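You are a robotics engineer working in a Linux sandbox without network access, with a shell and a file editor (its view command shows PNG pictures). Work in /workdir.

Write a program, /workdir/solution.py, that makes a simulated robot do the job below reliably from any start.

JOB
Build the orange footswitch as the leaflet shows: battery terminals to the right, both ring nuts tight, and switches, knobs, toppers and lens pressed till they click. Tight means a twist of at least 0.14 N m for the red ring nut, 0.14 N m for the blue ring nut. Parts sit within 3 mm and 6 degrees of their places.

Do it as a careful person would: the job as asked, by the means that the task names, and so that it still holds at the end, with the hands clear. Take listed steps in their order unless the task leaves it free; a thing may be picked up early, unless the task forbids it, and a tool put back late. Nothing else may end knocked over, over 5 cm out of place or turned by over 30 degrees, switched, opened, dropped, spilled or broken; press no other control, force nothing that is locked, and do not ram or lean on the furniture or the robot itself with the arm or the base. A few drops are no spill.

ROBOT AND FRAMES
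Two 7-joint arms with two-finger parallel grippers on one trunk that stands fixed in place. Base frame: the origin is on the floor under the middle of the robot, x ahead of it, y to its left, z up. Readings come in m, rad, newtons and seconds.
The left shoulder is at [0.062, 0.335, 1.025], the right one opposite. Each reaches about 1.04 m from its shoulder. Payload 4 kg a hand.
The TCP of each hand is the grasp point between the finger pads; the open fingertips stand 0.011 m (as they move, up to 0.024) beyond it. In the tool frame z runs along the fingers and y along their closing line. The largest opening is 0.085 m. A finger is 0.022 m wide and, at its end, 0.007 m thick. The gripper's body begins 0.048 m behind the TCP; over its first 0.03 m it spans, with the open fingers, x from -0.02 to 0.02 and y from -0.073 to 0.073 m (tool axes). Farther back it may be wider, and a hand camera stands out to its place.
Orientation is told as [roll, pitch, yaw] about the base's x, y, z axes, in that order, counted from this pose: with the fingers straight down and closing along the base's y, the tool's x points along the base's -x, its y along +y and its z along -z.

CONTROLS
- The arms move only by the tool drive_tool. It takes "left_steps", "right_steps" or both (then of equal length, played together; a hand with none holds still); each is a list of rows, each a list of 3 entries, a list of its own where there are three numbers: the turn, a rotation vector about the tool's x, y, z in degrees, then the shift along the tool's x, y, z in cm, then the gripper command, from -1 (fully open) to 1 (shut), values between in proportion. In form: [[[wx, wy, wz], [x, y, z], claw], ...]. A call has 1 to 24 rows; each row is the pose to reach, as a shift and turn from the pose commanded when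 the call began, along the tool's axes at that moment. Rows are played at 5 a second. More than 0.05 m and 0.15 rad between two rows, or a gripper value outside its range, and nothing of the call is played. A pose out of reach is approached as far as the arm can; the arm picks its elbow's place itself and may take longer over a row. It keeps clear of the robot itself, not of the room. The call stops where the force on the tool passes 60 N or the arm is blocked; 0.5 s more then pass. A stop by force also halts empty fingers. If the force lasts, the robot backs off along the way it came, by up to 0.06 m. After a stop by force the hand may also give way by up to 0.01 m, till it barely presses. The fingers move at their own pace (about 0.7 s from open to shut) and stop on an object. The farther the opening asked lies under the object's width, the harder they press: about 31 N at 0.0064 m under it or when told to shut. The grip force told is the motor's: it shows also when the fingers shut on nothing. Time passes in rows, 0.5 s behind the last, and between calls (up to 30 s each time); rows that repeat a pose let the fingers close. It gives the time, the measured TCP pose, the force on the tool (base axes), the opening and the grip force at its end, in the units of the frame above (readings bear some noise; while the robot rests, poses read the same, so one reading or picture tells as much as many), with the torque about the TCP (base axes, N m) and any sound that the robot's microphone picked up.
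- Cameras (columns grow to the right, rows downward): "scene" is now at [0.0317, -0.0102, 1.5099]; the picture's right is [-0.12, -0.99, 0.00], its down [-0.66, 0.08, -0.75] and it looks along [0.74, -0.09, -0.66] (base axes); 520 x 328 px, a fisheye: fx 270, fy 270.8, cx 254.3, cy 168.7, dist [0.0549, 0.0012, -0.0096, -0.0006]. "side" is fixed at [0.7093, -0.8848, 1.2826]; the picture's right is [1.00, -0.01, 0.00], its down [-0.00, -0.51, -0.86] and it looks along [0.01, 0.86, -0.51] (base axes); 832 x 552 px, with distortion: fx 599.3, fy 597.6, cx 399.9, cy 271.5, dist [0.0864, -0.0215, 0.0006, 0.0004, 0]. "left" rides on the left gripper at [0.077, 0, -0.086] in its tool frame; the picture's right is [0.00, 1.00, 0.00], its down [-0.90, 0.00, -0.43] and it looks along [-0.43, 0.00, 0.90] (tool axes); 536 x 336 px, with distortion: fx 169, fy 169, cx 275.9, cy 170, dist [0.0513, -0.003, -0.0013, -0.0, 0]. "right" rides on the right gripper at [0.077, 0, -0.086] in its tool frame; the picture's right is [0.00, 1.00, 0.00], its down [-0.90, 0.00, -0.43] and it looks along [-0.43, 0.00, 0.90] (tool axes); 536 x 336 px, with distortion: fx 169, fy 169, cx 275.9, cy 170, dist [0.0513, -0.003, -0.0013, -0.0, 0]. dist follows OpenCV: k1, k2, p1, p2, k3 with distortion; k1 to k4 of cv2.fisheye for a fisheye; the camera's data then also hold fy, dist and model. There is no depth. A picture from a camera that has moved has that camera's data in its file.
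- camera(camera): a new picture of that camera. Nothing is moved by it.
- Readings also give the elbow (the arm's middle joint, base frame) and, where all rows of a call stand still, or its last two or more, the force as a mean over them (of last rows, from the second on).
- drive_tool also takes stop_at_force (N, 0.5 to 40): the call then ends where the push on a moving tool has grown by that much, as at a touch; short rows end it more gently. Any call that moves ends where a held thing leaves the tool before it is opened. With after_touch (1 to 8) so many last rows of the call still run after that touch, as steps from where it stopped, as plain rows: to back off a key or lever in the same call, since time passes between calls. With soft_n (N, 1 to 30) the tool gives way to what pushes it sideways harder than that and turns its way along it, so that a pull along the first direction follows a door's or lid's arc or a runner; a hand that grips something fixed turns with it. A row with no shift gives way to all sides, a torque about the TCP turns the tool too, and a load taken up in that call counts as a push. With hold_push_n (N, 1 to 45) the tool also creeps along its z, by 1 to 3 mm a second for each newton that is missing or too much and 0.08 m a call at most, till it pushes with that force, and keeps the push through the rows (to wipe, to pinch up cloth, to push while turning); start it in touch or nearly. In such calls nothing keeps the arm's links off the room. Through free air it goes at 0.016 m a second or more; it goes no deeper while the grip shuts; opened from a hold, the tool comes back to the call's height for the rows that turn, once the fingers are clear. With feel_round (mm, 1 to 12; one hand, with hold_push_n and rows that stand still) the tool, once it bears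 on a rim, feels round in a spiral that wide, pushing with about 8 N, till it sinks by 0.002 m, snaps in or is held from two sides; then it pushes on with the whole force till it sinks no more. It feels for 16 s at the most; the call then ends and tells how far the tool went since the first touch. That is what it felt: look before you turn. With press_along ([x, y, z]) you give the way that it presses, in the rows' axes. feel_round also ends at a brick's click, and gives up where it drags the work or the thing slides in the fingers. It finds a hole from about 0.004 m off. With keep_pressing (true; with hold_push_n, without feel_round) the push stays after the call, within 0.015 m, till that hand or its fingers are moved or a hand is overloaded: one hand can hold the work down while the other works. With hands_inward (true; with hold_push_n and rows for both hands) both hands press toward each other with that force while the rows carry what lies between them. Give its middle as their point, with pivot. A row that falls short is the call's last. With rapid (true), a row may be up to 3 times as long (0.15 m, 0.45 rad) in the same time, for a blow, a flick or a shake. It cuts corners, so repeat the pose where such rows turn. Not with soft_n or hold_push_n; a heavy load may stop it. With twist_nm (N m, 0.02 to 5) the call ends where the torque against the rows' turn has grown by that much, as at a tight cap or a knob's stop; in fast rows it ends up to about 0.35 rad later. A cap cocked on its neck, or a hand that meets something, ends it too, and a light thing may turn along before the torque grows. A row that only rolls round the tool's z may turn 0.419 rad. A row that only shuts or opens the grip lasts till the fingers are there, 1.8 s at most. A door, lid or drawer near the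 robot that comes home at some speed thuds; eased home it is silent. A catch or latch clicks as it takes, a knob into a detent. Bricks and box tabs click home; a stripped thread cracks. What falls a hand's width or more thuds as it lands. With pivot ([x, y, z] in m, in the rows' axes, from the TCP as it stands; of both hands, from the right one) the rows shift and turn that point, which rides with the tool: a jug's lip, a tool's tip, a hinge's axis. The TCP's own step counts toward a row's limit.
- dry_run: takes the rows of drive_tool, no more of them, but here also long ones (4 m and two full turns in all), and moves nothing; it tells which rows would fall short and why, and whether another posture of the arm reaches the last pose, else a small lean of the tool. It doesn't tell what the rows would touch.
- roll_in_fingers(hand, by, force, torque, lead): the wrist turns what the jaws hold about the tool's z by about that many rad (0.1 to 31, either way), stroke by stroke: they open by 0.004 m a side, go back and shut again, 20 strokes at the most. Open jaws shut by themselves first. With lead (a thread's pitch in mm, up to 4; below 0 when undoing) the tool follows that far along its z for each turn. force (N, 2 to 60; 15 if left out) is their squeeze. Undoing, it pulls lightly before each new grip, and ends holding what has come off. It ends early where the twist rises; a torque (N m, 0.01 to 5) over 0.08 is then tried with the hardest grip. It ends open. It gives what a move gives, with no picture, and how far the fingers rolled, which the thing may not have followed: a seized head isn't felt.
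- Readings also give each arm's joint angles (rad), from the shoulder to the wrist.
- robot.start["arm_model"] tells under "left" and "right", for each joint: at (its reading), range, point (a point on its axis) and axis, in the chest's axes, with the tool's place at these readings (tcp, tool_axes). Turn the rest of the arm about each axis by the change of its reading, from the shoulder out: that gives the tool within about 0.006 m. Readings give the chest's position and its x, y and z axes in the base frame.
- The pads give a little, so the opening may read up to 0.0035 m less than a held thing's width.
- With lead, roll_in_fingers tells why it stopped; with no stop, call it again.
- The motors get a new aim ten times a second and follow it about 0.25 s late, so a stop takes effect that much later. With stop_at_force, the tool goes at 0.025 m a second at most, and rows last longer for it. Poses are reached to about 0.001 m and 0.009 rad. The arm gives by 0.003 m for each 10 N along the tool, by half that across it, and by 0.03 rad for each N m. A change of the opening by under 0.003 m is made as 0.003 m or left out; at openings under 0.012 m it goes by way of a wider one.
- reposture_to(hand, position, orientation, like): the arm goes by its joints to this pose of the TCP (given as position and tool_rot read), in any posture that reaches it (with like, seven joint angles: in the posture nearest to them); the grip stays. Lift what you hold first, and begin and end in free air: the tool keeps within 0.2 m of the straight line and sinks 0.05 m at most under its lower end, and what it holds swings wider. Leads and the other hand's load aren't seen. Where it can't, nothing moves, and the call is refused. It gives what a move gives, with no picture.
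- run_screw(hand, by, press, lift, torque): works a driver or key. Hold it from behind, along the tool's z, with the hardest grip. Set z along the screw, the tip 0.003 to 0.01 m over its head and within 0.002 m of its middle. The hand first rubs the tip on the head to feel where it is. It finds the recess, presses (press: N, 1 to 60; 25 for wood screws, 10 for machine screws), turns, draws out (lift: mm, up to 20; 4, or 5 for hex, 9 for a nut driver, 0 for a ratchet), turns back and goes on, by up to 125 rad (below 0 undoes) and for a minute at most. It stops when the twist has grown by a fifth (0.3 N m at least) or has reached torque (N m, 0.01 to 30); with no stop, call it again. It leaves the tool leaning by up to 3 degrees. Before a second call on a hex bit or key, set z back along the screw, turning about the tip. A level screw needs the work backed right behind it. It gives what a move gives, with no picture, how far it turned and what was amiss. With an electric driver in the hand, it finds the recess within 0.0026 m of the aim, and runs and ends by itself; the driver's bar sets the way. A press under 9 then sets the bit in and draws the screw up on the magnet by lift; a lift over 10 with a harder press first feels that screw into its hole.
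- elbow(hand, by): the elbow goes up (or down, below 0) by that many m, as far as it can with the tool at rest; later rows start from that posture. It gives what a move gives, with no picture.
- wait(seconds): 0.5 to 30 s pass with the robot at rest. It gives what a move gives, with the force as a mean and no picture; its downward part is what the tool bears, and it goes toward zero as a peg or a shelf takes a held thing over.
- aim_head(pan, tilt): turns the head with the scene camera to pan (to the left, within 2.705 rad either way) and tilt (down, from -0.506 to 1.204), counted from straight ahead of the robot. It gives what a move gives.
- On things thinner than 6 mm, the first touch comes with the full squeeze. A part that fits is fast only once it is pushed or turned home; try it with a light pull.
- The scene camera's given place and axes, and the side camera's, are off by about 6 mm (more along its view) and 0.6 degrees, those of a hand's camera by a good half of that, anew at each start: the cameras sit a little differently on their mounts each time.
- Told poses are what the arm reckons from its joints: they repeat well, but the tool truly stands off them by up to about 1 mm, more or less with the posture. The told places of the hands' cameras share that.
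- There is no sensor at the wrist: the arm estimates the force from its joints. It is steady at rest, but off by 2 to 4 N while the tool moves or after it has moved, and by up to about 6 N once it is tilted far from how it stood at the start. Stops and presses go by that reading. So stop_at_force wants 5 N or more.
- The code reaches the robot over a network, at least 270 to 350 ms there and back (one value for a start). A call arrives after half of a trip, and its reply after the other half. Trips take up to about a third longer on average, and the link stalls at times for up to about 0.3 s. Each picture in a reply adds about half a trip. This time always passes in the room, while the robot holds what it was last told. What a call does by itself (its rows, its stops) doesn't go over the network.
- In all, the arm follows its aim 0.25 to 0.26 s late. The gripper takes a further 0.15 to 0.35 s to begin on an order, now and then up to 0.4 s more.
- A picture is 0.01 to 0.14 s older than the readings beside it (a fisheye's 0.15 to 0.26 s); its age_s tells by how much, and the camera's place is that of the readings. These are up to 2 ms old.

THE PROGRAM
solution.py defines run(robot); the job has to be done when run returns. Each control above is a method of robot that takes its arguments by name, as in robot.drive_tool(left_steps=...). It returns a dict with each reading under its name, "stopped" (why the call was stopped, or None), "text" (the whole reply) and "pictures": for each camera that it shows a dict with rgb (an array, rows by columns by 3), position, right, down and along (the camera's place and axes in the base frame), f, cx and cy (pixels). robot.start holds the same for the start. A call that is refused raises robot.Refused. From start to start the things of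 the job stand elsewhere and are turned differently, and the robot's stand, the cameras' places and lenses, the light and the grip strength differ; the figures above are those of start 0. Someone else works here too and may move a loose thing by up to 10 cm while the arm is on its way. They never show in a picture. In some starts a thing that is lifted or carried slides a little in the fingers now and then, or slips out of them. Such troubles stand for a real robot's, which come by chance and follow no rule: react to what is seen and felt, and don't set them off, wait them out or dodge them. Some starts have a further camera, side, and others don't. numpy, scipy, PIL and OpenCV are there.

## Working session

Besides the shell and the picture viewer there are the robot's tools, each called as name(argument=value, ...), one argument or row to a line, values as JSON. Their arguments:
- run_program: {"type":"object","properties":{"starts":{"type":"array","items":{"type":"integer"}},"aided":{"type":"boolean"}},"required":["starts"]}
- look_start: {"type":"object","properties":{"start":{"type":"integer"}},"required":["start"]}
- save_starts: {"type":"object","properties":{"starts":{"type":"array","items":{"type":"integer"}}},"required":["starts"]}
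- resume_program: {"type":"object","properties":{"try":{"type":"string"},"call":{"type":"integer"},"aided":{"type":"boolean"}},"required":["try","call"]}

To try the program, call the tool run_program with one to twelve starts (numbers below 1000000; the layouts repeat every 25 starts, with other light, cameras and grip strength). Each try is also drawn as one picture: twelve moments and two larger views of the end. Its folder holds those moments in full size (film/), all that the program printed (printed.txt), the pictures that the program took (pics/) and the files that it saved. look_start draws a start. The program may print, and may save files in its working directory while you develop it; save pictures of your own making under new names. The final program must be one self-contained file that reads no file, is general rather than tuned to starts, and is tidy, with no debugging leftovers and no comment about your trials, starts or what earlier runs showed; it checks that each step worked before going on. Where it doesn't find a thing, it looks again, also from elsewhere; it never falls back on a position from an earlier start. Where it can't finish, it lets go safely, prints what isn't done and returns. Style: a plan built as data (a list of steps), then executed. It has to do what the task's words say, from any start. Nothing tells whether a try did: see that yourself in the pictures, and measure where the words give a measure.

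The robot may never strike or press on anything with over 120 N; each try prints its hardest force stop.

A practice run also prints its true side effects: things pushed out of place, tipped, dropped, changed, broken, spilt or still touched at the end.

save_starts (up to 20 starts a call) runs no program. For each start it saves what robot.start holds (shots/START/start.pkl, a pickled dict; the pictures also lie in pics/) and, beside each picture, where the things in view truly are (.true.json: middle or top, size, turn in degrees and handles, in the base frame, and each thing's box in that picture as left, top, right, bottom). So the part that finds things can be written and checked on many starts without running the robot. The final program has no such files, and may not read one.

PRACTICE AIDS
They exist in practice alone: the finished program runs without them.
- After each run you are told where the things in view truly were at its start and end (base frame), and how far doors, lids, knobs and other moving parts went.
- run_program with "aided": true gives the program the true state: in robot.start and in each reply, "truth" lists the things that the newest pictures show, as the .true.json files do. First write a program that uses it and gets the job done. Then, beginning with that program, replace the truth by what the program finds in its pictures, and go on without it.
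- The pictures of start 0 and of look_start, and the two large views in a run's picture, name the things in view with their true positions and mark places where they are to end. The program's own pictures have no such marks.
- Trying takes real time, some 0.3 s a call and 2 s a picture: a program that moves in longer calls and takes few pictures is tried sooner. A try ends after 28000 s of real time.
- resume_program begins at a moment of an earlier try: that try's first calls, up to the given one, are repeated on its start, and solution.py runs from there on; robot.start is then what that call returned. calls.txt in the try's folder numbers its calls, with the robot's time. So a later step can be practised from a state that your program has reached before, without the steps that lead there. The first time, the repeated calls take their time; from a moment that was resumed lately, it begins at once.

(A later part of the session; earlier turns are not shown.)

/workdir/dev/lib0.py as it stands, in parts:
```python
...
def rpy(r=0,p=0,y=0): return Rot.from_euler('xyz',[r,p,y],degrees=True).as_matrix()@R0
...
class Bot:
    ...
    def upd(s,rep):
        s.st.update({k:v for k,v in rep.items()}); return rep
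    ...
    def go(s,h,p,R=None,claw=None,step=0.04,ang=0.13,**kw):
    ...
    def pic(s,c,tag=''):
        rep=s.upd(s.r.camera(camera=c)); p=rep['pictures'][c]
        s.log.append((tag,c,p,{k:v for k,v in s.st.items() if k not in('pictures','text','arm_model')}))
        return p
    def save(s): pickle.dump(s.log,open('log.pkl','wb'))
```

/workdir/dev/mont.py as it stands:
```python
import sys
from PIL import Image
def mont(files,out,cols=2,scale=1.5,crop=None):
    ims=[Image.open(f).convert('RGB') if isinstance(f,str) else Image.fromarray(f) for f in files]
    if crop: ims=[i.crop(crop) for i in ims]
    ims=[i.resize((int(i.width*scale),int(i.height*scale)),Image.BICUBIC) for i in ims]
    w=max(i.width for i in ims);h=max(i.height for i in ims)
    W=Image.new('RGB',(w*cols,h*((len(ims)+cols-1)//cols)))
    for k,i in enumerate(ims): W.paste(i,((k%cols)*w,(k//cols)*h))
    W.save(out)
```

View /workdir/dev/a.png

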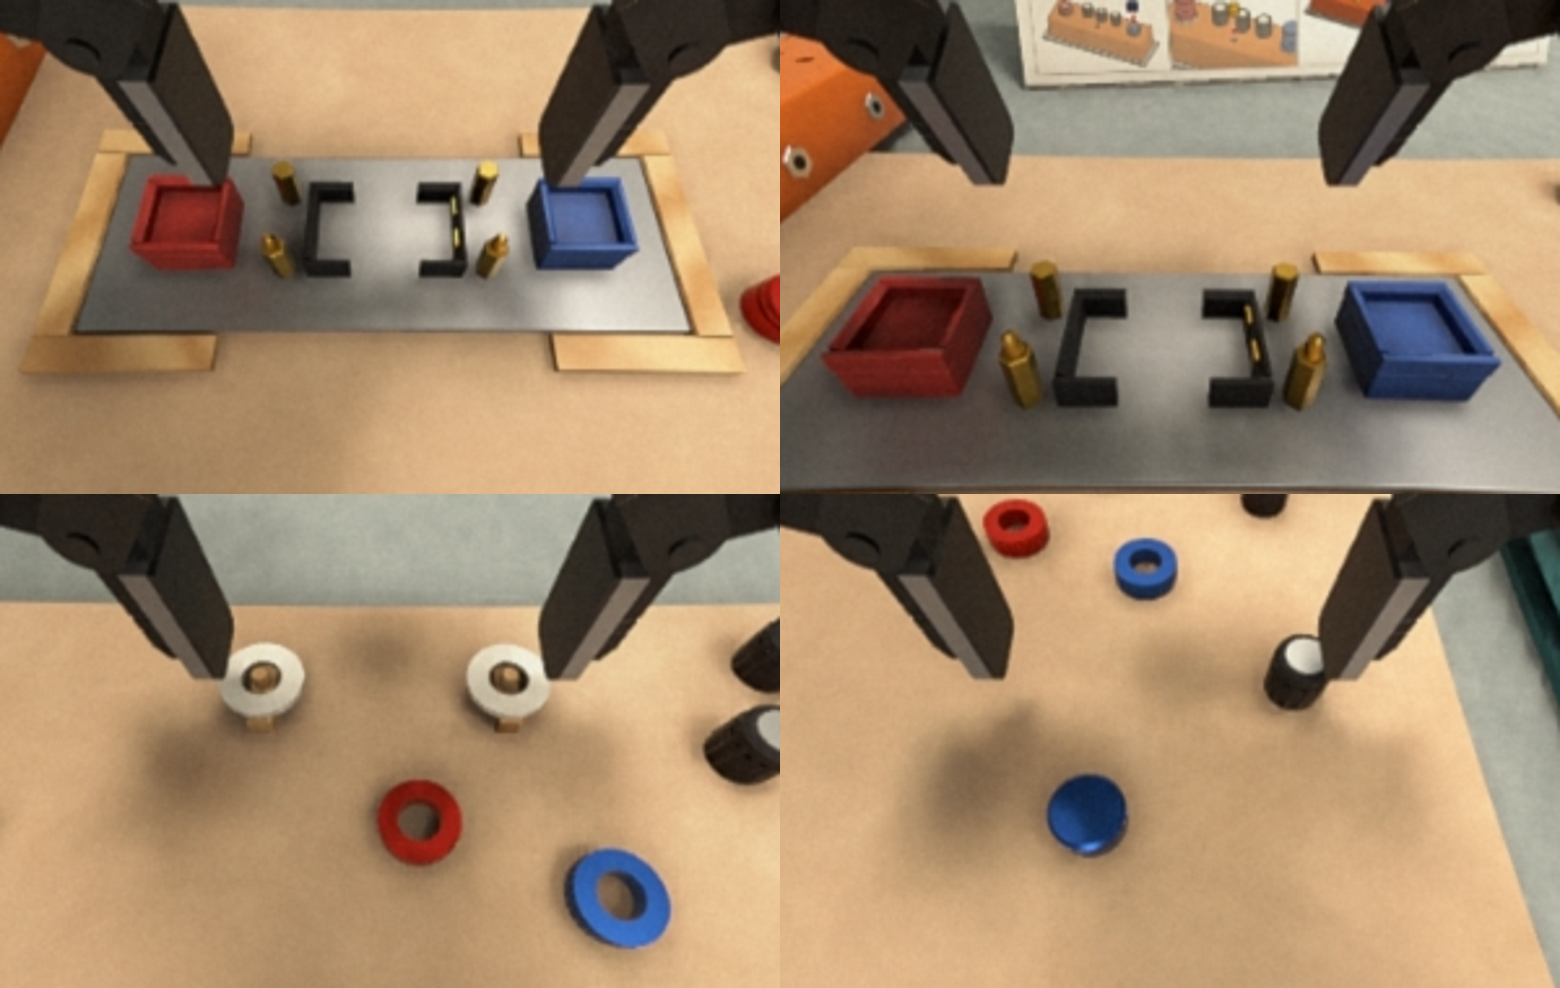

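View /workdir/dev/b.png

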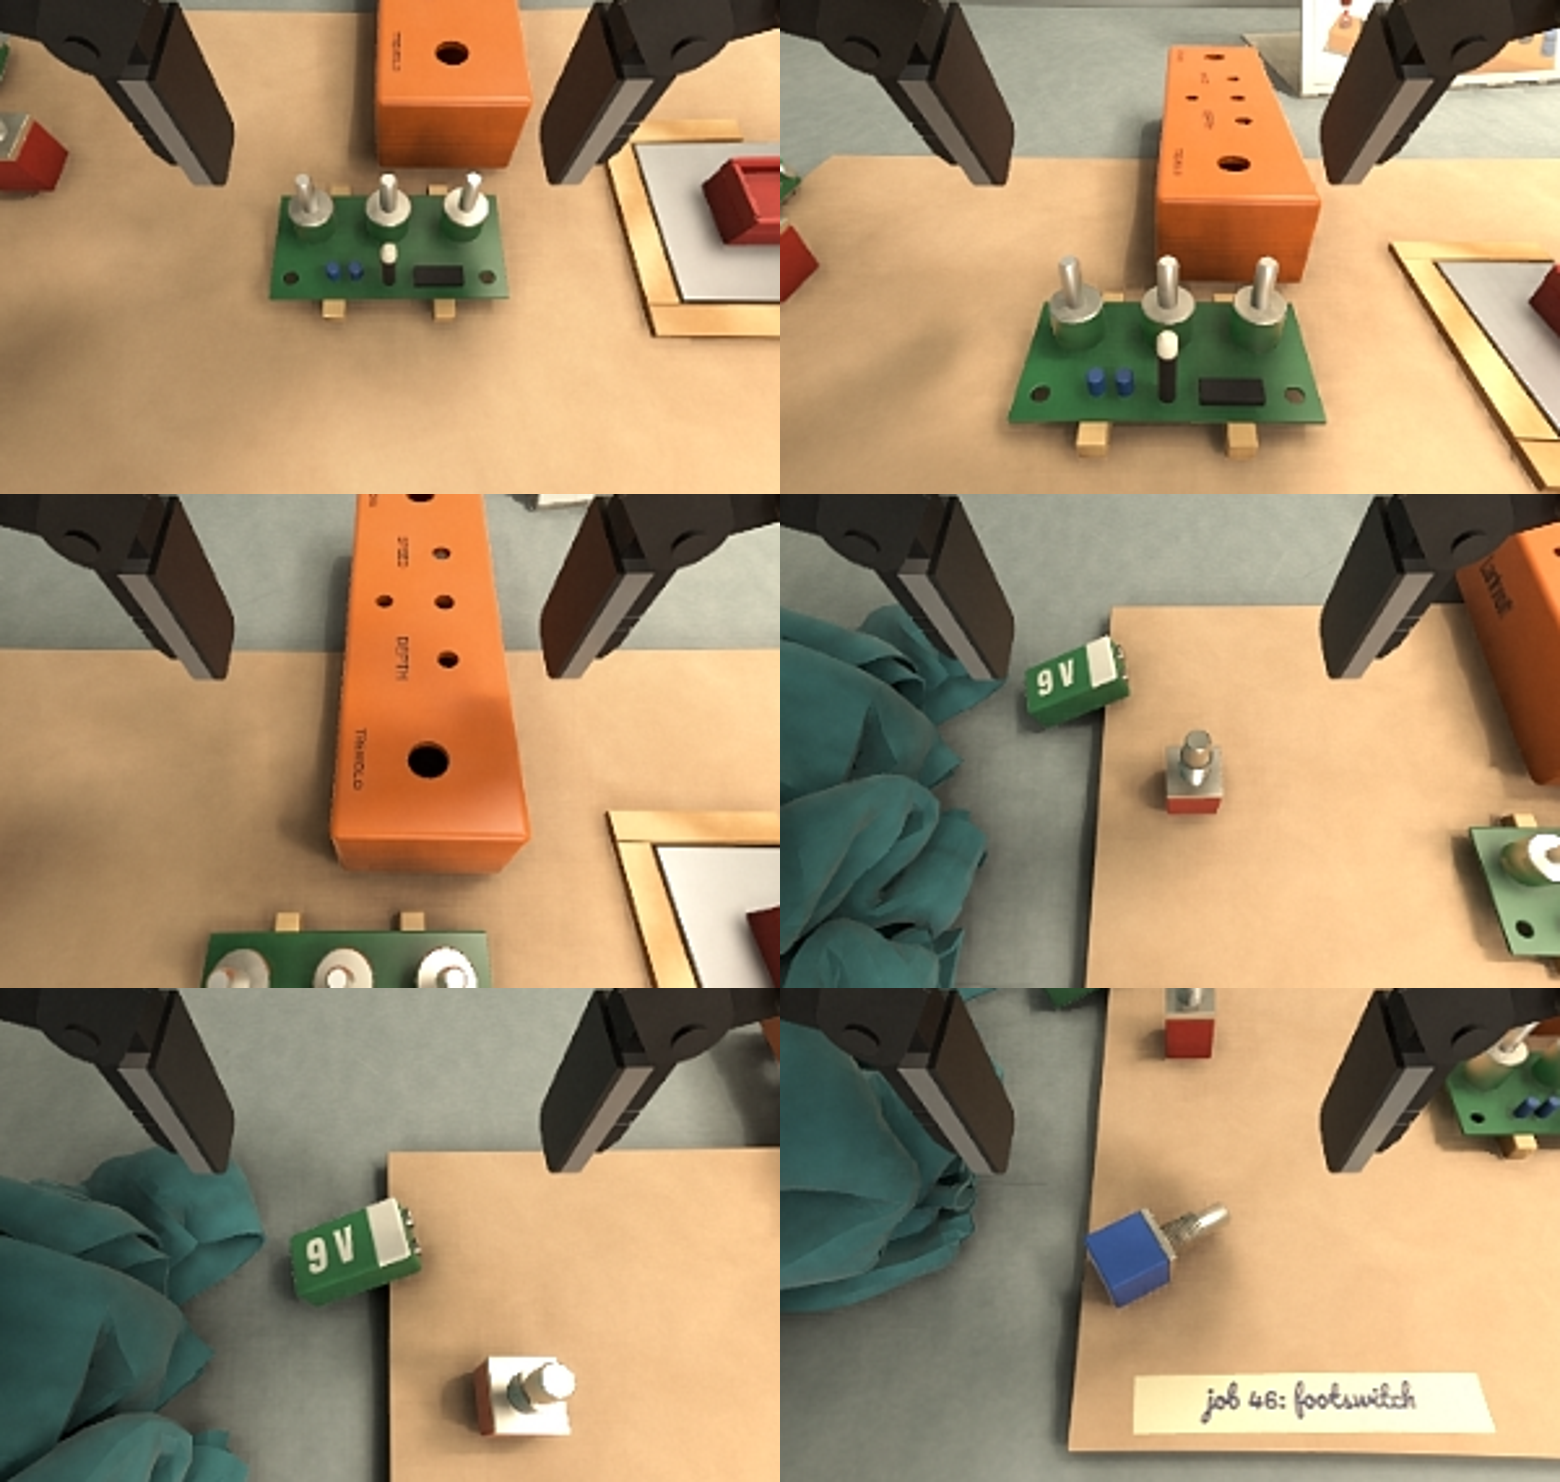

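```bash
cd /workdir; cat > dev/geo.py <<'E'
import numpy as np, cv2, json
def load(path):
    d=json.load(open(path.replace('.png','.json')))
    for k in('position','right','down','along','dist'): d[k]=np.array(d[k],float)
    d['rgb']=cv2.imread(path)[:,:,::-1].copy(); return d
def KM(p): return np.array([[p['f'],0,p['cx']],[0,p['fy'],p['cy']],[0,0,1.]])
def RM(p): return np.array([p['right'],p['down'],p['along']]).T
def rays(p,uv):
    uv=np.asarray(uv,float).reshape(-1,1,2)
    n=(cv2.fisheye.undistortPoints(uv,KM(p),p['dist']) if p['model']=='fisheye' else cv2.undistortPointsIter(uv,KM(p),p['dist'],None,None,(3,50,1e-9))).reshape(-1,2)
    d=np.c_[n,np.ones(len(n))]@RM(p).T
    return d/np.linalg.norm(d,axis=1,keepdims=True)
def onz(p,uv,z):
    d=rays(p,uv); return p['position']+d*((z-p['position'][2])/d[:,2])[:,None]
def proj(p,X):
    c=(np.asarray(X,float).reshape(-1,3)-p['position'])@RM(p)
    if p['model']=='fisheye': return cv2.fisheye.projectPoints(c.reshape(-1,1,3),np.zeros(3),np.zeros(3),KM(p),p['dist'])[0].reshape(-1,2)
    return cv2.projectPoints(c,np.zeros(3),np.zeros(3),KM(p),p['dist'])[0].reshape(-1,2)
def tri(ps,uvs):
    A=np.zeros((3,3));b=np.zeros(3)
    for p,uv in zip(ps,uvs):
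        d=rays(p,uv)[0];M=np.eye(3)-np.outer(d,d);A+=M;b+=M@p['position']
    return np.linalg.solve(A,b)
E
python3 - <<'E'
import sys; sys.path.insert(0,'dev')
from geo import *
np.set_printoptions(precision=3,suppress=True)
s=load('shots/0/pics/000_side.png'); c=load('shots/0/pics/000_scene.png');l=load('shots/0/pics/000_left.png');r=load('shots/0/pics/000_right.png')
print('leaflet bottom',onz(s,[(536,272),(663,462)],0.745))
print('top left',tri([s,c],[(653,118),(217,83)]))
print('board',onz(s,[(232,531),(515,530),(319,198),(453,197)],0.757))
print('table',onz(s,[(311,150),(630,150),(170,550)],0.745))
print('wall foot',onz(l,[(400,5),(385,60),(372,120)],0.0), onz(r,[(450,0),(430,60),(415,110)],0.0))
print('wall foot side',onz(s,[(65,372),(235,368)],0.0))
E
cat dev/lib0.py > solution.py; cat >> solution.py <<'E'
def run(robot):
    b=Bot(robot)
    for pan,tilt in [(1.0,0.5),(1.7,0.3),(1.7,1.0),(2.4,0.5),(-1.2,0.6)]:
        b.upd(robot.aim_head(pan=pan,tilt=tilt)); b.pic('scene')
    b.upd(robot.aim_head(pan=0,tilt=0.8))
    b.go('right',[0.75,-0.15,1.0],rpy(0,-50,0))
    for x,y,z,p in [(0.92,-0.12,1.03,-60),(0.97,-0.18,1.02,-60),(0.97,-0.04,1.02,-60),(0.93,-0.04,0.95,-60),(0.93,-0.18,0.95,-60)]:
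        r=b.go('right',[x,y,z],rpy(0,p,0)); b.pic('right','leaf'); print(r['right_position'])
    print(robot.dry_run(right_steps=[[[0,0,0],[0,0,5],-1],[[0,0,0],[0,0,35],-1]]))
    b.go('right',[0.6,-0.2,1.0],rpy(0,0,0))
    b.save()
E
```

```text
leaflet bottom [[ 0.952  0.01   0.745]
 [ 1.008 -0.406  0.745]]
top left [1.104 0.021 1.028]
board [[ 0.548 -0.501  0.757]
 [ 0.825 -0.502  0.757]
 [ 0.545  0.303  0.757]
 [ 0.832  0.306  0.757]]
table [[ 0.487  0.639  0.745]
 [ 1.316  0.624  0.745]
 [ 0.49  -0.511  0.745]]
wall foot [[0.026 0.697 0.   ]
 [0.244 0.694 0.   ]
 [0.562 0.707 0.   ]] [[0.018 0.585 0.   ]
 [0.261 0.596 0.   ]
 [0.527 0.615 0.   ]]
wall foot side [[-0.348  0.641  0.   ]
 [ 0.183  0.649  0.   ]]
```

```bash
cd /workdir; sed -i 's/\[(0.92,-0.12,1.03,-60).*\]:/[(0.95,-0.19,1.06,-60),(1.0,-0.27,1.06,-62),(1.0,-0.10,1.06,-62),(0.97,-0.10,0.97,-60),(0.97,-0.27,0.97,-60)]:/' solution.py; tail -12 solution.py
```

```text
    def save(s): pickle.dump(s.log,open('log.pkl','wb'))
def run(robot):
    b=Bot(robot)
    for pan,tilt in [(1.0,0.5),(1.7,0.3),(1.7,1.0),(2.4,0.5),(-1.2,0.6)]:
        b.upd(robot.aim_head(pan=pan,tilt=tilt)); b.pic('scene')
    b.upd(robot.aim_head(pan=0,tilt=0.8))
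    b.go('right',[0.75,-0.15,1.0],rpy(0,-50,0))
    for x,y,z,p in [(0.95,-0.19,1.06,-60),(1.0,-0.27,1.06,-62),(1.0,-0.10,1.06,-62),(0.97,-0.10,0.97,-60),(0.97,-0.27,0.97,-60)]:
        r=b.go('right',[x,y,z],rpy(0,p,0)); b.pic('right','leaf'); print(r['right_position'])
    print(robot.dry_run(right_steps=[[[0,0,0],[0,0,5],-1],[[0,0,0],[0,0,35],-1]]))
    b.go('right',[0.6,-0.2,1.0],rpy(0,0,0))
    b.save()
```

run_program(
  starts=[0],
)

```text
start 0: the program ran to its end; ended at 35 s after 24 calls; force stops 0; side effects: none; picture: runs/004_start0/film.png
truly, at the start (base frame, m): green battery middle [0.775, 0.311, 0.762], turned -77.0 degrees; nylon washer middle [0.786, -0.29, 0.766], turned -90.0 degrees; nylon washer middle [0.786, -0.37, 0.766], turned -90.0 degrees; circuit card middle [0.681, 0.11, 0.781], turned -90.0 degrees; orange cover middle [0.816, 0.084, 0.776], turned 179.0 degrees; red stomp switch middle [0.721, 0.26, 0.782], turned -90.0 degrees; red ring nut middle [0.74, -0.34, 0.761], turned 27.0 degrees; red switch topper middle [0.668, -0.235, 0.763], turned -77.0 degrees; blue stomp switch middle [0.611, 0.27, 0.767], turned -58.0 degrees; blue ring nut middle [0.72, -0.392, 0.761], turned -74.0 degrees; blue switch topper middle [0.622, -0.379, 0.763], turned 60.0 degrees; fluted knob middle [0.796, -0.46, 0.766], turned -90.0 degrees; fluted knob middle [0.763, -0.441, 0.766], turned -170.0 degrees; fluted knob middle [0.67, -0.444, 0.766], turned 32.0 degrees; yellow lens middle [0.533, -0.423, 0.751], turned 23.0 degrees; footswitch plate middle [0.696, -0.1, 0.772], turned -90.0 degrees
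truly, at the end (base frame, m): green battery middle [0.775, 0.311, 0.762], turned -77.0 degrees; nylon washer middle [0.786, -0.29, 0.766], turned -90.0 degrees; nylon washer middle [0.786, -0.37, 0.766], turned -90.0 degrees; circuit card middle [0.681, 0.11, 0.781], turned -90.0 degrees; orange cover middle [0.816, 0.084, 0.776], turned 179.0 degrees; red stomp switch middle [0.721, 0.26, 0.782], turned -90.0 degrees; red ring nut middle [0.74, -0.34, 0.761], turned 27.0 degrees; red switch topper middle [0.668, -0.235, 0.763], turned -77.0 degrees; blue stomp switch middle [0.611, 0.27, 0.767], turned -58.0 degrees; blue ring nut middle [0.72, -0.392, 0.761], turned -74.0 degrees; blue switch topper middle [0.622, -0.379, 0.763], turned 60.0 degrees; fluted knob middle [0.796, -0.46, 0.766], turned -90.0 degrees; fluted knob middle [0.763, -0.441, 0.766], turned -170.0 degrees; fluted knob middle [0.67, -0.444, 0.766], turned 32.0 degrees; yellow lens middle [0.533, -0.423, 0.751], turned 23.0 degrees; footswitch plate middle [0.696, -0.1, 0.772], turned -90.0 degrees
[0.9495, -0.1903, 1.0602]
[1.0002, -0.2706, 1.0611]
[0.9998, -0.0993, 1.0595]
[0.97, -0.1, 0.9708]
[0.9699, -0.2692, 0.9706]
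{'stopped': None, 'text': 'right hand would fall short: row 2 (row 2: joint 4 at its end (1 is at the shoulder); short by 0.247 m and 0.0 rad; no clear posture reaches the last pose from here)', 'right hand would fall short': 'row 2 (row 2: joint 4 at its end (1 is at the shoulder); short by 0.247 m and 0.0 rad; no clear posture reaches the last pose from here)', 'pictures': {}}
```

```bash
cd /workdir; ls runs/004_start0/pics | grep png | tr '\n' ' '; python3 - <<'E'
import sys,glob; sys.path.insert(0,'dev')
from mont import *
from PIL import Image
p='runs/004_start0/pics/'
import numpy as np
f=lambda n: np.array(Image.open(n).convert('RGB').rotate(180))
mont(sorted(glob.glob(p+'*scene.png'))[1:],'dev/a.png',3,1)
mont([f(n) for n in sorted(glob.glob(p+'*right.png'))[2:4]],'dev/b.png',1,3,(30,110,500,336))
E
```

```text
000_left.png 000_right.png 000_scene.png 000_side.png 002_scene.png 004_scene.png 006_scene.png 008_scene.png 010_scene.png 015_right.png 017_right.png 019_right.png 022_right.png 025_right.png 
```

View /workdir/dev/a.png

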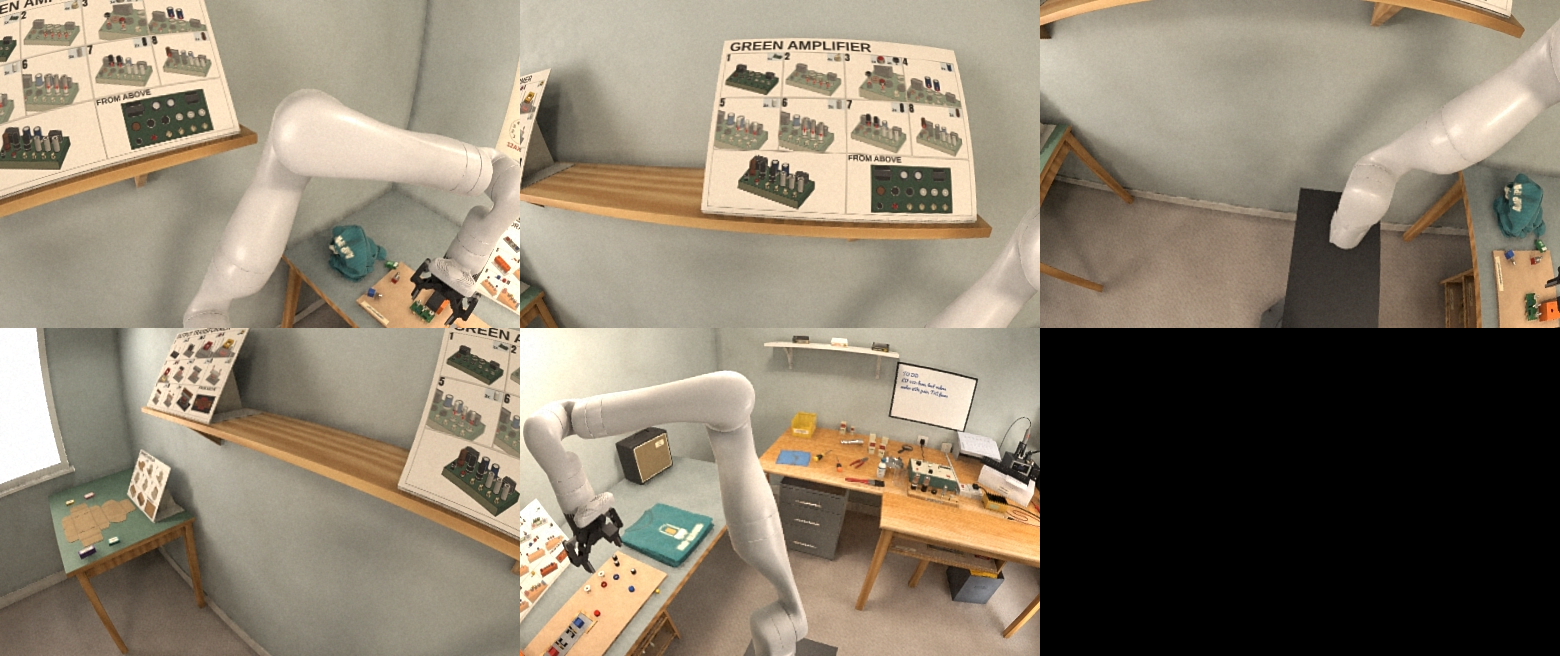

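View /workdir/dev/b.png

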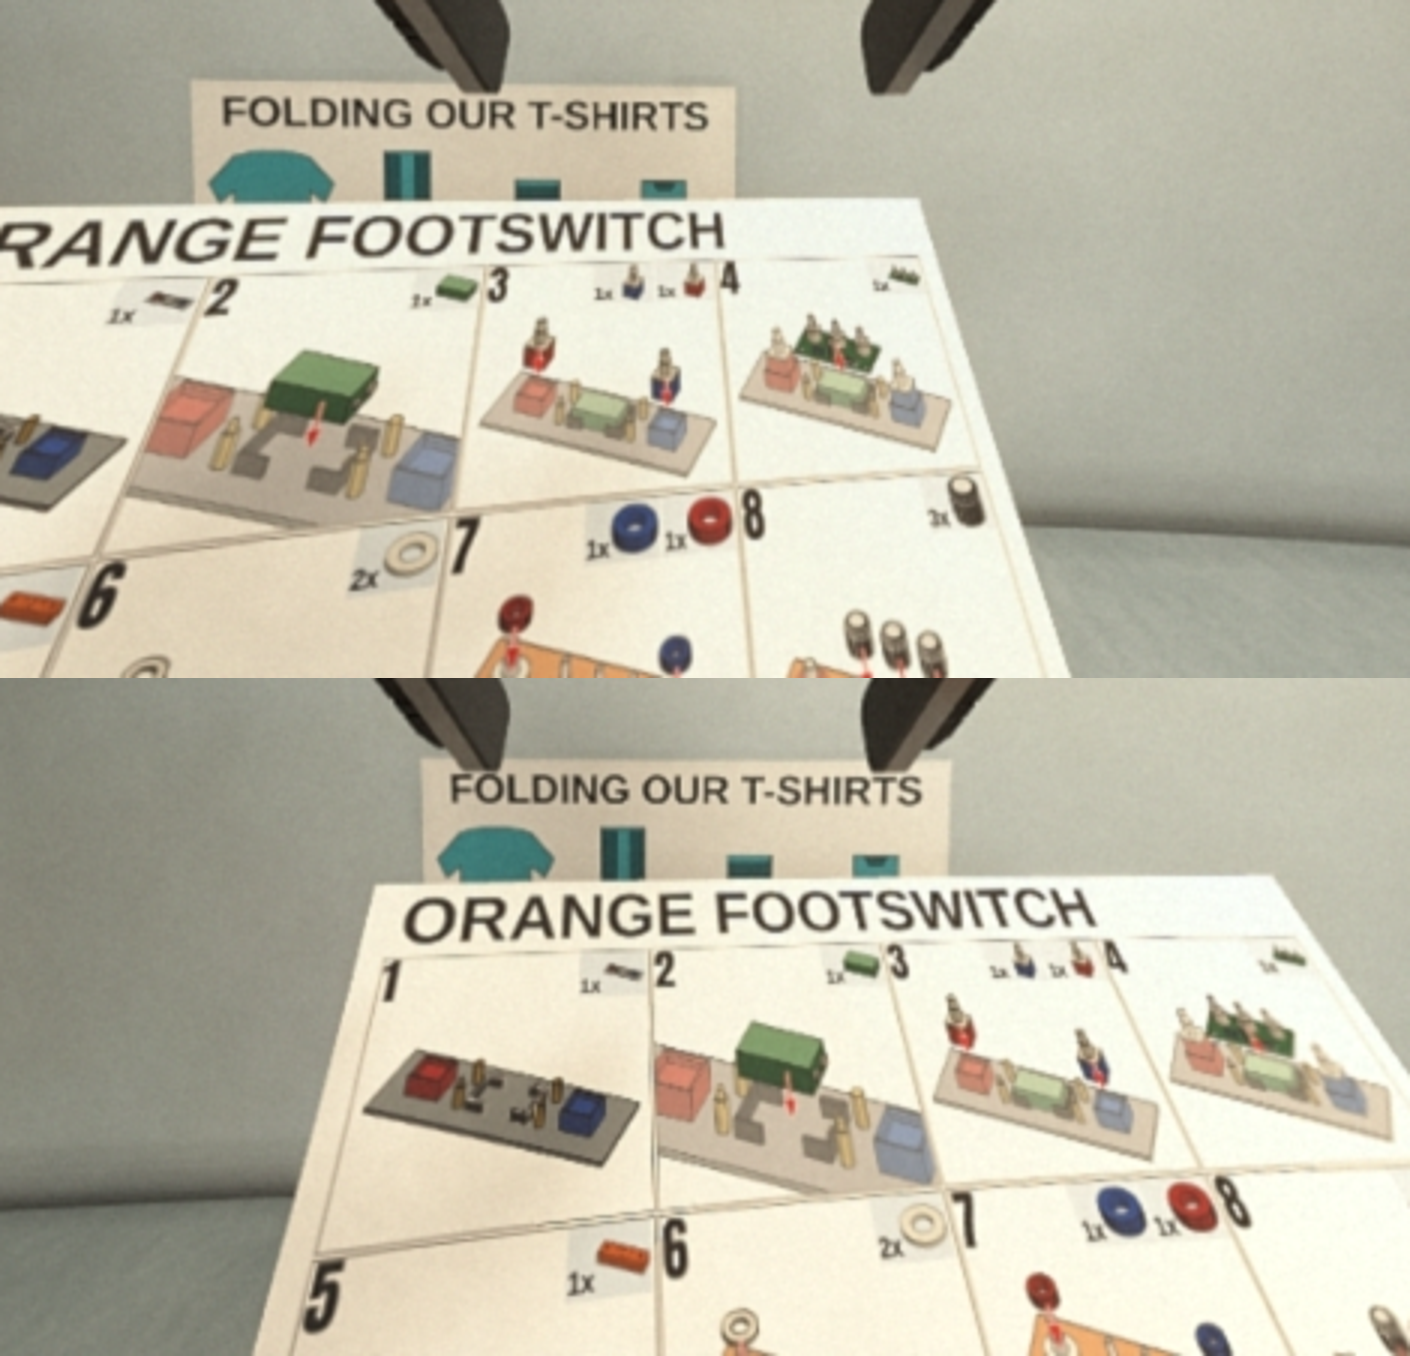

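```bash
cd /workdir; python3 - <<'E'
import sys,glob; sys.path.insert(0,'dev')
from mont import *
from geo import *
from PIL import Image
np.set_printoptions(precision=3,suppress=True)
p='runs/004_start0/pics/'
f=lambda n: np.array(Image.open(n).convert('RGB').rotate(180))
mont([f(n) for n in sorted(glob.glob(p+'*right.png'))[4:6]],'dev/b.png',1,3,(30,110,500,336))
a=load(p+'002_scene.png');b=load(p+'004_scene.png');c=load(p+'006_scene.png');d=load(p+'008_scene.png')
for q,uv in [(a,(257,133)),(b,(469,229)),(c,(482,28)),(d,(142,81))]:
    r=rays(q,uv)[0]; print(q['position'],r, [q['position']+r*(y-q['position'][1])/r[1] for y in (0.40,0.44,0.48)])
print(tri([a,b,c],[(257,133),(469,229),(482,28)]))
E
```

```text
[-0.004  0.081  1.531] [ 0.513  0.78  -0.359] [array([0.206, 0.4  , 1.384]), array([0.232, 0.44 , 1.366]), array([0.259, 0.48 , 1.347])]
[-0.069  0.098  1.55 ] [ 0.606  0.692 -0.391] [array([0.195, 0.4  , 1.38 ]), array([0.23 , 0.44 , 1.357]), array([0.266, 0.48 , 1.335])]
[-0.065  0.072  1.488] [ 0.6    0.757 -0.259] [array([0.194, 0.4  , 1.375]), array([0.226, 0.44 , 1.362]), array([0.258, 0.48 , 1.348])]
[-0.127  0.065  1.531] [-0.933  0.326 -0.149] [array([-1.084,  0.4  ,  1.378]), array([-1.199,  0.44 ,  1.36 ]), array([-1.313,  0.48 ,  1.342])]
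[0.232 0.443 1.36 ]
```

View /workdir/dev/b.png

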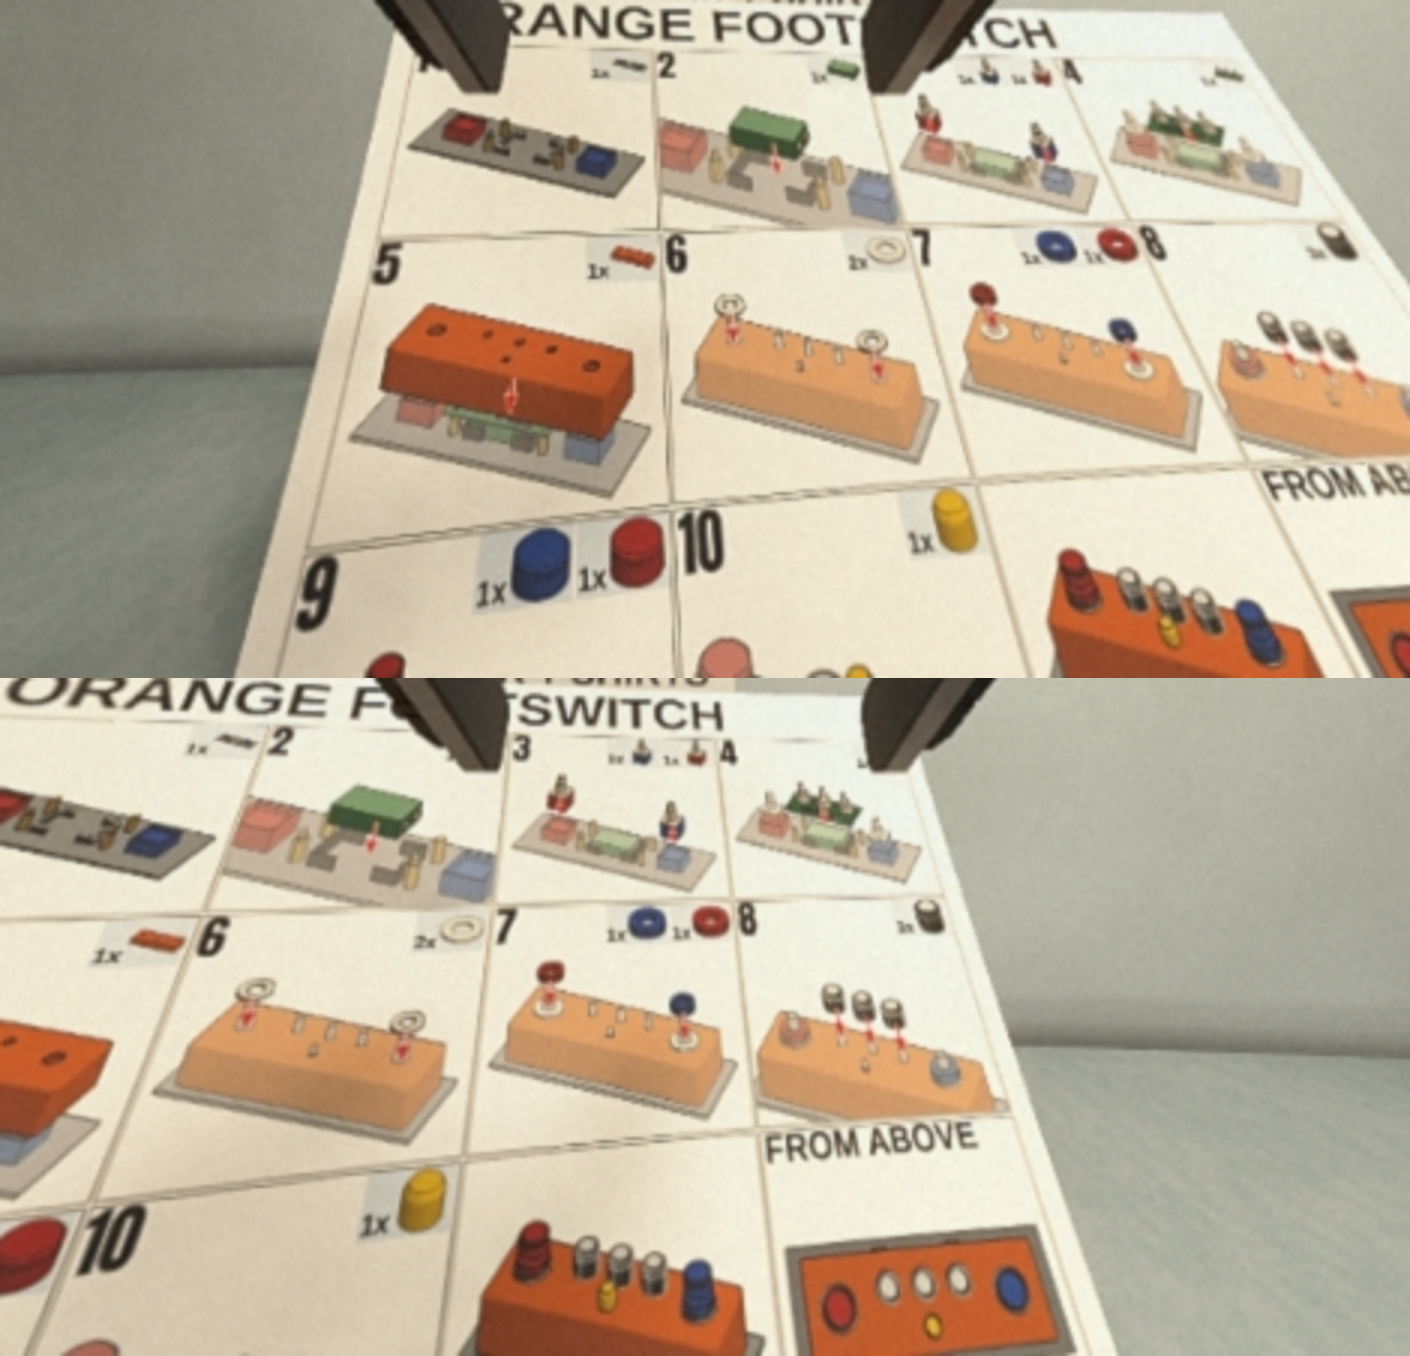

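```bash
cd /workdir; cat > dev/kin.py <<'E'
import numpy as np
from scipy.spatial.transform import Rotation as Rot
R0=np.diag([-1.,1.,-1.])
class Kin:
    def __init__(s,m,chest):
        s.at=np.array(m['at']);s.pt=np.array(m['point'])+chest;s.ax=np.array(m['axis']);s.ax/=np.linalg.norm(s.ax,axis=1,keepdims=True)
        s.tcp=np.array(m['tcp'])+chest;s.R=np.array(m['tool_axes']).T;s.rng=np.array(m['range'])
    def fk(s,q):
        R=np.eye(3);t=np.zeros(3);P=[];A=[]
        for i in range(7):
            p=R@s.pt[i]+t;a=R@s.ax[i];P.append(p);A.append(a)
            Q=Rot.from_rotvec(a*(q[i]-s.at[i])).as_matrix();R=Q@R;t=Q@(t-p)+p
        return R@s.tcp+t,R@s.R,np.array(P),np.array(A)
    def track(s,q,p,R,n=30):
        q=np.array(q,float);p0,Rr,_,_=s.fk(q);w=Rot.from_matrix(R@Rr.T).as_rotvec()
        for k in range(n+3):
            f=min(1,(k+1)/n);pt=p0+(p-p0)*f;Rt=Rot.from_rotvec(w*f).as_matrix()@Rr
            c,Rc,P,A=s.fk(q);J=np.r_[np.cross(A,c-P).T,A.T]
            e=np.r_[pt-c,Rot.from_matrix(Rt@Rc.T).as_rotvec()]
            q=q+J.T@np.linalg.solve(J@J.T+1e-4*np.eye(6),e)
        return q
E
python3 - <<'E'
import sys,pickle; sys.path.insert(0,'dev')
from kin import *
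np.set_printoptions(precision=3,suppress=True,linewidth=200)
for s in range(25):
    d=pickle.load(open(f'shots/{s}/start.pkl','rb'))
    o=[]
    for h in('left','right'):
        p=d['pictures'][h];R=Rot.from_euler('xyz',d[h+'_tool_rot']).as_matrix()@R0
        o.append((R.T@(p['position']-d[h+'_position']),R.T@p['along']))
    p=d['pictures']['left'];q=d['pictures']['right']
    print(s,o[0][0],o[0][1],p['rgb'].shape,p['f'],q['f'],p['cx'],p['cy'],p['dist'][:2],p['model'],d['left_tool_rot'][2],d['right_tool_rot'][2],np.round(d['left_joint angles'],1),np.round(d['right_joint angles'],1),np.round(d['left_elbow'],2))
d=pickle.load(open('shots/0/start.pkl','rb'))
L=pickle.load(open('runs/003_start0/log.pkl','rb'))
for h in('right','left'):
    K=Kin(d['arm_model'][h],d['chest position']);q=d[h+'_joint angles']
    print([np.linalg.norm(K.pt[i]-K.pt[j]).round(4) for i,j in[(1,3),(3,5)]],np.linalg.norm(K.pt[5]-K.tcp))
    for tag,c,p,st in L:
        if c!=h: continue
        R=Rot.from_euler('xyz',st[h+'_tool_rot']).as_matrix()@R0
        qq=K.track(q,np.array(st[h+'_position']),R);q=st[h+'_joint angles']
        print(qq-q,K.fk(q)[0]-st[h+'_position'])
E
```

```text
0 [ 0.077 -0.    -0.086] [-0.431 -0.001  0.902] (336, 536, 3) 169.0 169.0 275.9 170.0 [ 0.051 -0.003] radial -0.002 -0.002 [ 0.3  0.4 -0.4  1.4  0.1  1.4  2.5] [-0.7  0.5 -1.3  1.4  0.5  1.6  2.6] [0.22 0.29 1.41]
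1 [ 0.077 -0.    -0.086] [-0.43   0.001  0.903] (336, 536, 3) 169.0 169.0 275.9 170.0 [ 0.051 -0.003] radial -0.002 0.003 [ 0.1  0.6 -0.5  1.2  0.3  1.4  2.5] [-0.6  0.6 -1.3  1.5  0.6  1.5  2.4] [0.28 0.31 1.38]
2 [ 0.077  0.001 -0.086] [-0.431 -0.     0.902] (336, 536, 3) 169.0 169.0 275.9 170.0 [ 0.051 -0.003] radial 0.0 -0.002 [ 0.3  0.6 -0.4  0.9  0.2  1.6  2.5] [-0.6  0.6 -1.3  1.5  0.6  1.5  2.5] [0.29 0.26 1.37]
3 [ 0.077 -0.    -0.086] [-0.431  0.     0.902] (336, 536, 3) 169.0 169.0 275.9 170.0 [ 0.051 -0.003] radial -0.002 0.0 [ 0.   0.6 -0.7  1.3  0.3  1.4  2.5] [-0.7  0.7 -1.4  1.6  0.7  1.5  2.4] [0.28 0.34 1.38]
4 [ 0.077 -0.    -0.086] [-0.431  0.002  0.902] (336, 536, 3) 169.0 169.0 275.9 170.0 [ 0.051 -0.003] radial 0.0 0.002 [ 0.4  0.4 -0.3  1.3  0.1  1.5  2.4] [-0.6  0.6 -1.2  1.5  0.5  1.4  2.6] [0.22 0.28 1.41]
5 [ 0.077  0.    -0.086] [-0.43  -0.001  0.903] (336, 536, 3) 169.0 169.0 275.9 170.0 [ 0.051 -0.003] radial 0.0 0.0 [ 0.7  0.3 -0.1  1.5  0.   1.4  2.4] [ 0.7  0.4  1.2  1.6 -0.4  1.3 -2.6] [0.15 0.26 1.43]
6 [ 0.077  0.    -0.086] [-0.431 -0.     0.902] (336, 536, 3) 169.0 169.0 275.9 170.0 [ 0.051 -0.003] radial 0.0 -0.002 [-0.3  0.4 -1.1  1.5  0.4  1.4  2.3] [-0.5  0.6 -1.2  1.4  0.5  1.5  2.4] [0.22 0.38 1.41]
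7 [ 0.077  0.    -0.086] [-0.43   0.001  0.903] (336, 536, 3) 169.0 169.0 275.9 170.0 [ 0.051 -0.003] radial -0.002 -0.002 [ 0.   0.4 -0.7  1.5  0.3  1.4  2.4] [-0.8  0.7 -1.5  1.6  0.7  1.5  2.4] [0.22 0.34 1.41]
8 [ 0.077  0.    -0.086] [-0.431  0.     0.902] (336, 536, 3) 169.0 169.0 275.9 170.0 [ 0.051 -0.003] radial -0.002 0.0 [-0.1  0.3 -0.7  1.5  0.2  1.4  2.6] [-0.4  0.6 -1.1  1.4  0.5  1.4  2.5] [0.17 0.35 1.43]
9 [ 0.077 -0.    -0.086] [-0.431  0.     0.902] (336, 536, 3) 169.0 169.0 275.9 170.0 [ 0.051 -0.003] radial -0.002 0.0 [-0.2  0.5 -0.8  1.4  0.4  1.4  2.5] [-0.8  0.6 -1.5  1.5  0.6  1.6  2.5] [0.26 0.38 1.39]
10 [ 0.077 -0.    -0.086] [-0.43  -0.001  0.903] (336, 536, 3) 169.0 169.0 275.9 170.0 [ 0.051 -0.003] radial -0.001 -0.005 [ 0.4  0.4 -0.3  1.3  0.1  1.5  2.4] [ 0.5  0.5  1.1  1.5 -0.5  1.4 -2.6] [0.22 0.27 1.41]
11 [ 0.077 -0.    -0.086] [-0.43   0.     0.903] (336, 536, 3) 169.0 169.0 275.9 170.0 [ 0.051 -0.003] radial 0.0 -0.002 [ 0.   0.3 -0.6  1.4  0.2  1.5  2.5] [-0.5  0.6 -1.1  1.5  0.5  1.4  2.4] [0.19 0.33 1.42]
12 [ 0.077 -0.    -0.086] [-0.43   0.     0.903] (336, 536, 3) 169.0 169.0 275.9 170.0 [ 0.051 -0.003] radial 0.001 0.0 [ 0.1  0.4 -0.6  1.5  0.2  1.3  2.4] [-0.8  0.4  0.2  1.4 -0.1  1.3 -2.2] [0.21 0.33 1.42]
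13 [ 0.077 -0.    -0.086] [-0.432 -0.002  0.902] (336, 536, 3) 169.0 169.0 275.9 170.0 [ 0.051 -0.003] radial 0.0 -0.002 [-0.2  0.6 -0.9  1.4  0.4  1.4  2.5] [-0.8  0.6 -1.5  1.6  0.6  1.5  2.4] [0.28 0.38 1.38]
14 [ 0.077  0.    -0.086] [-0.43  -0.001  0.903] (336, 536, 3) 169.0 169.0 275.9 170.0 [ 0.051 -0.003] radial -0.002 0.0 [-0.   0.4 -0.8  1.5  0.3  1.4  2.4] [-1.2  0.4 -0.4  1.4  0.2  1.3 -2.3] [0.21 0.34 1.42]
15 [ 0.077  0.    -0.086] [-0.431 -0.     0.902] (336, 536, 3) 169.0 169.0 275.9 170.0 [ 0.051 -0.003] radial 0.0 -0.002 [ 0.1  0.6 -0.6  1.3  0.3  1.3  2.5] [-0.7  0.7 -1.5  1.6  0.7  1.5  2.4] [0.29 0.32 1.38]
16 [ 0.077 -0.    -0.086] [-0.429 -0.     0.903] (336, 536, 3) 169.0 169.0 275.9 170.0 [ 0.051 -0.003] radial 0.0 -0.002 [ 0.2  0.4 -0.5  1.3  0.2  1.5  2.5] [-0.9  0.7 -1.6  1.6  0.7  1.5  2.4] [0.2  0.3  1.42]
17 [ 0.077  0.    -0.087] [-0.43   0.001  0.903] (336, 536, 3) 169.0 169.0 275.9 170.0 [ 0.051 -0.003] radial -0.002 -0.001 [ 0.1  0.3 -0.5  1.5  0.2  1.4  2.5] [-0.6  0.6 -1.4  1.4  0.6  1.6  2.4] [0.2  0.32 1.42]
18 [ 0.077  0.    -0.086] [-0.43  -0.001  0.903] (336, 536, 3) 169.0 169.0 275.9 170.0 [ 0.051 -0.003] radial 0.0 0.0 [-0.1  0.5 -0.6  1.3  0.3  1.4  2.6] [-0.5  0.5 -1.2  1.4  0.5  1.5  2.5] [0.24 0.35 1.4 ]
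19 [ 0.077  0.    -0.086] [-0.428  0.001  0.904] (336, 536, 3) 169.0 169.0 275.9 170.0 [ 0.051 -0.003] radial -0.004 -0.002 [ 0.2  0.4 -0.4  1.3  0.2  1.5  2.5] [-0.5  0.6 -1.1  1.5  0.5  1.5  2.5] [0.2  0.3  1.42]
20 [ 0.077 -0.    -0.086] [-0.431 -0.001  0.902] (336, 536, 3) 169.0 169.0 275.9 170.0 [ 0.051 -0.003] radial -0.002 -0.002 [ 0.2  0.3 -0.4  1.4  0.1  1.5  2.5] [-0.8  0.6 -1.5  1.6  0.6  1.5  2.4] [0.19 0.3  1.42]
21 [ 0.077  0.    -0.087] [-0.428  0.001  0.904] (336, 536, 3) 169.0 169.0 275.9 170.0 [ 0.051 -0.003] radial -0.002 0.0 [-0.3  0.3 -0.9  1.5  0.3  1.5  2.5] [-0.7  0.5 -1.4  1.4  0.5  1.6  2.6] [0.18 0.37 1.43]
22 [ 0.076  0.    -0.086] [-0.43   0.     0.903] (336, 536, 3) 169.0 169.0 275.9 170.0 [ 0.051 -0.003] radial 0.0 0.0 [-0.1  0.3 -0.7  1.5  0.2  1.4  2.5] [-0.9  0.1 -0.   1.6  0.   1.4 -2.3] [0.2  0.35 1.42]
23 [ 0.077  0.    -0.086] [-0.431  0.001  0.902] (336, 536, 3) 169.0 169.0 275.9 170.0 [ 0.051 -0.003] radial 0.0 -0.002 [-0.2  0.4 -0.9  1.5  0.3  1.4  2.4] [-0.   0.3 -0.6  1.4  0.2  1.5  2.5] [0.2  0.36 1.42]
24 [ 0.077  0.    -0.086] [-0.431  0.     0.902] (336, 536, 3) 169.0 169.0 275.9 170.0 [ 0.051 -0.003] radial 0.0 -0.002 [ 0.   0.3 -0.6  1.4  0.2  1.5  2.5] [-0.6  0.6 -1.3  1.6  0.6  1.4  2.4] [0.19 0.33 1.43]
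[np.float64(0.4209), np.float64(0.3144)] 0.3095012924044097
[-0.003  0.005 -0.029 -0.002  0.026  0.005 -0.004] [-0.  0.  0.]
[-0.002 -0.003 -0.012  0.01   0.011 -0.004 -0.005] [ 0.    -0.001 -0.   ]
[-0.006 -0.004 -0.007  0.016  0.006 -0.005 -0.009] [0.    0.001 0.   ]
[ 0.009  0.007 -0.002 -0.024  0.005  0.009  0.011] [ 0.    -0.001 -0.   ]
[ 0.007  0.006 -0.    -0.018  0.005  0.007  0.007] [ 0. -0.  0.]
[-0.009 -0.008 -0.001  0.027 -0.002 -0.01  -0.013] [ 0.  0. -0.]
[-0.002 -0.003 -0.003  0.008  0.001 -0.003 -0.004] [ 0.    -0.    -0.001]
[ 0.004 -0.007  0.027  0.001 -0.026 -0.01   0.008] [-0.  0.  0.]
[-0.007  0.006 -0.016  0.001  0.012  0.007 -0.003] [ 0. -0.  0.]
[-0.002  0.    -0.017  0.002  0.016  0.001 -0.003] [-0.     0.    -0.001]
[ 0.007 -0.009  0.023  0.001 -0.022 -0.011  0.011] [ 0. -0. -0.]
[np.float64(0.4207), np.float64(0.3144)] 0.30950161550466915
[-0.001 -0.018  0.272  0.03  -0.268 -0.015  0.006] [-0.    -0.001  0.   ]
[ 0.041 -0.03   0.141  0.005 -0.129 -0.033  0.055] [ 0.  0. -0.]
[-0.005  0.    -0.007 -0.001  0.004  0.002 -0.002] [-0.    -0.    -0.001]
[ 0.001 -0.    -0.003  0.001  0.004 -0.     0.   ] [ 0.     0.001 -0.   ]
[ 0.008  0.01  -0.005 -0.032  0.008  0.014  0.009] [-0.001 -0.001 -0.001]
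[-0.02   0.015 -0.084 -0.001  0.076  0.017 -0.028] [ 0.     0.    -0.001]
[-0.     0.001 -0.005  0.     0.003 -0.     0.001] [0.    0.    0.001]
[ 0.004 -0.003  0.01   0.001 -0.011 -0.003  0.008] [ 0. -0. -0.]
```

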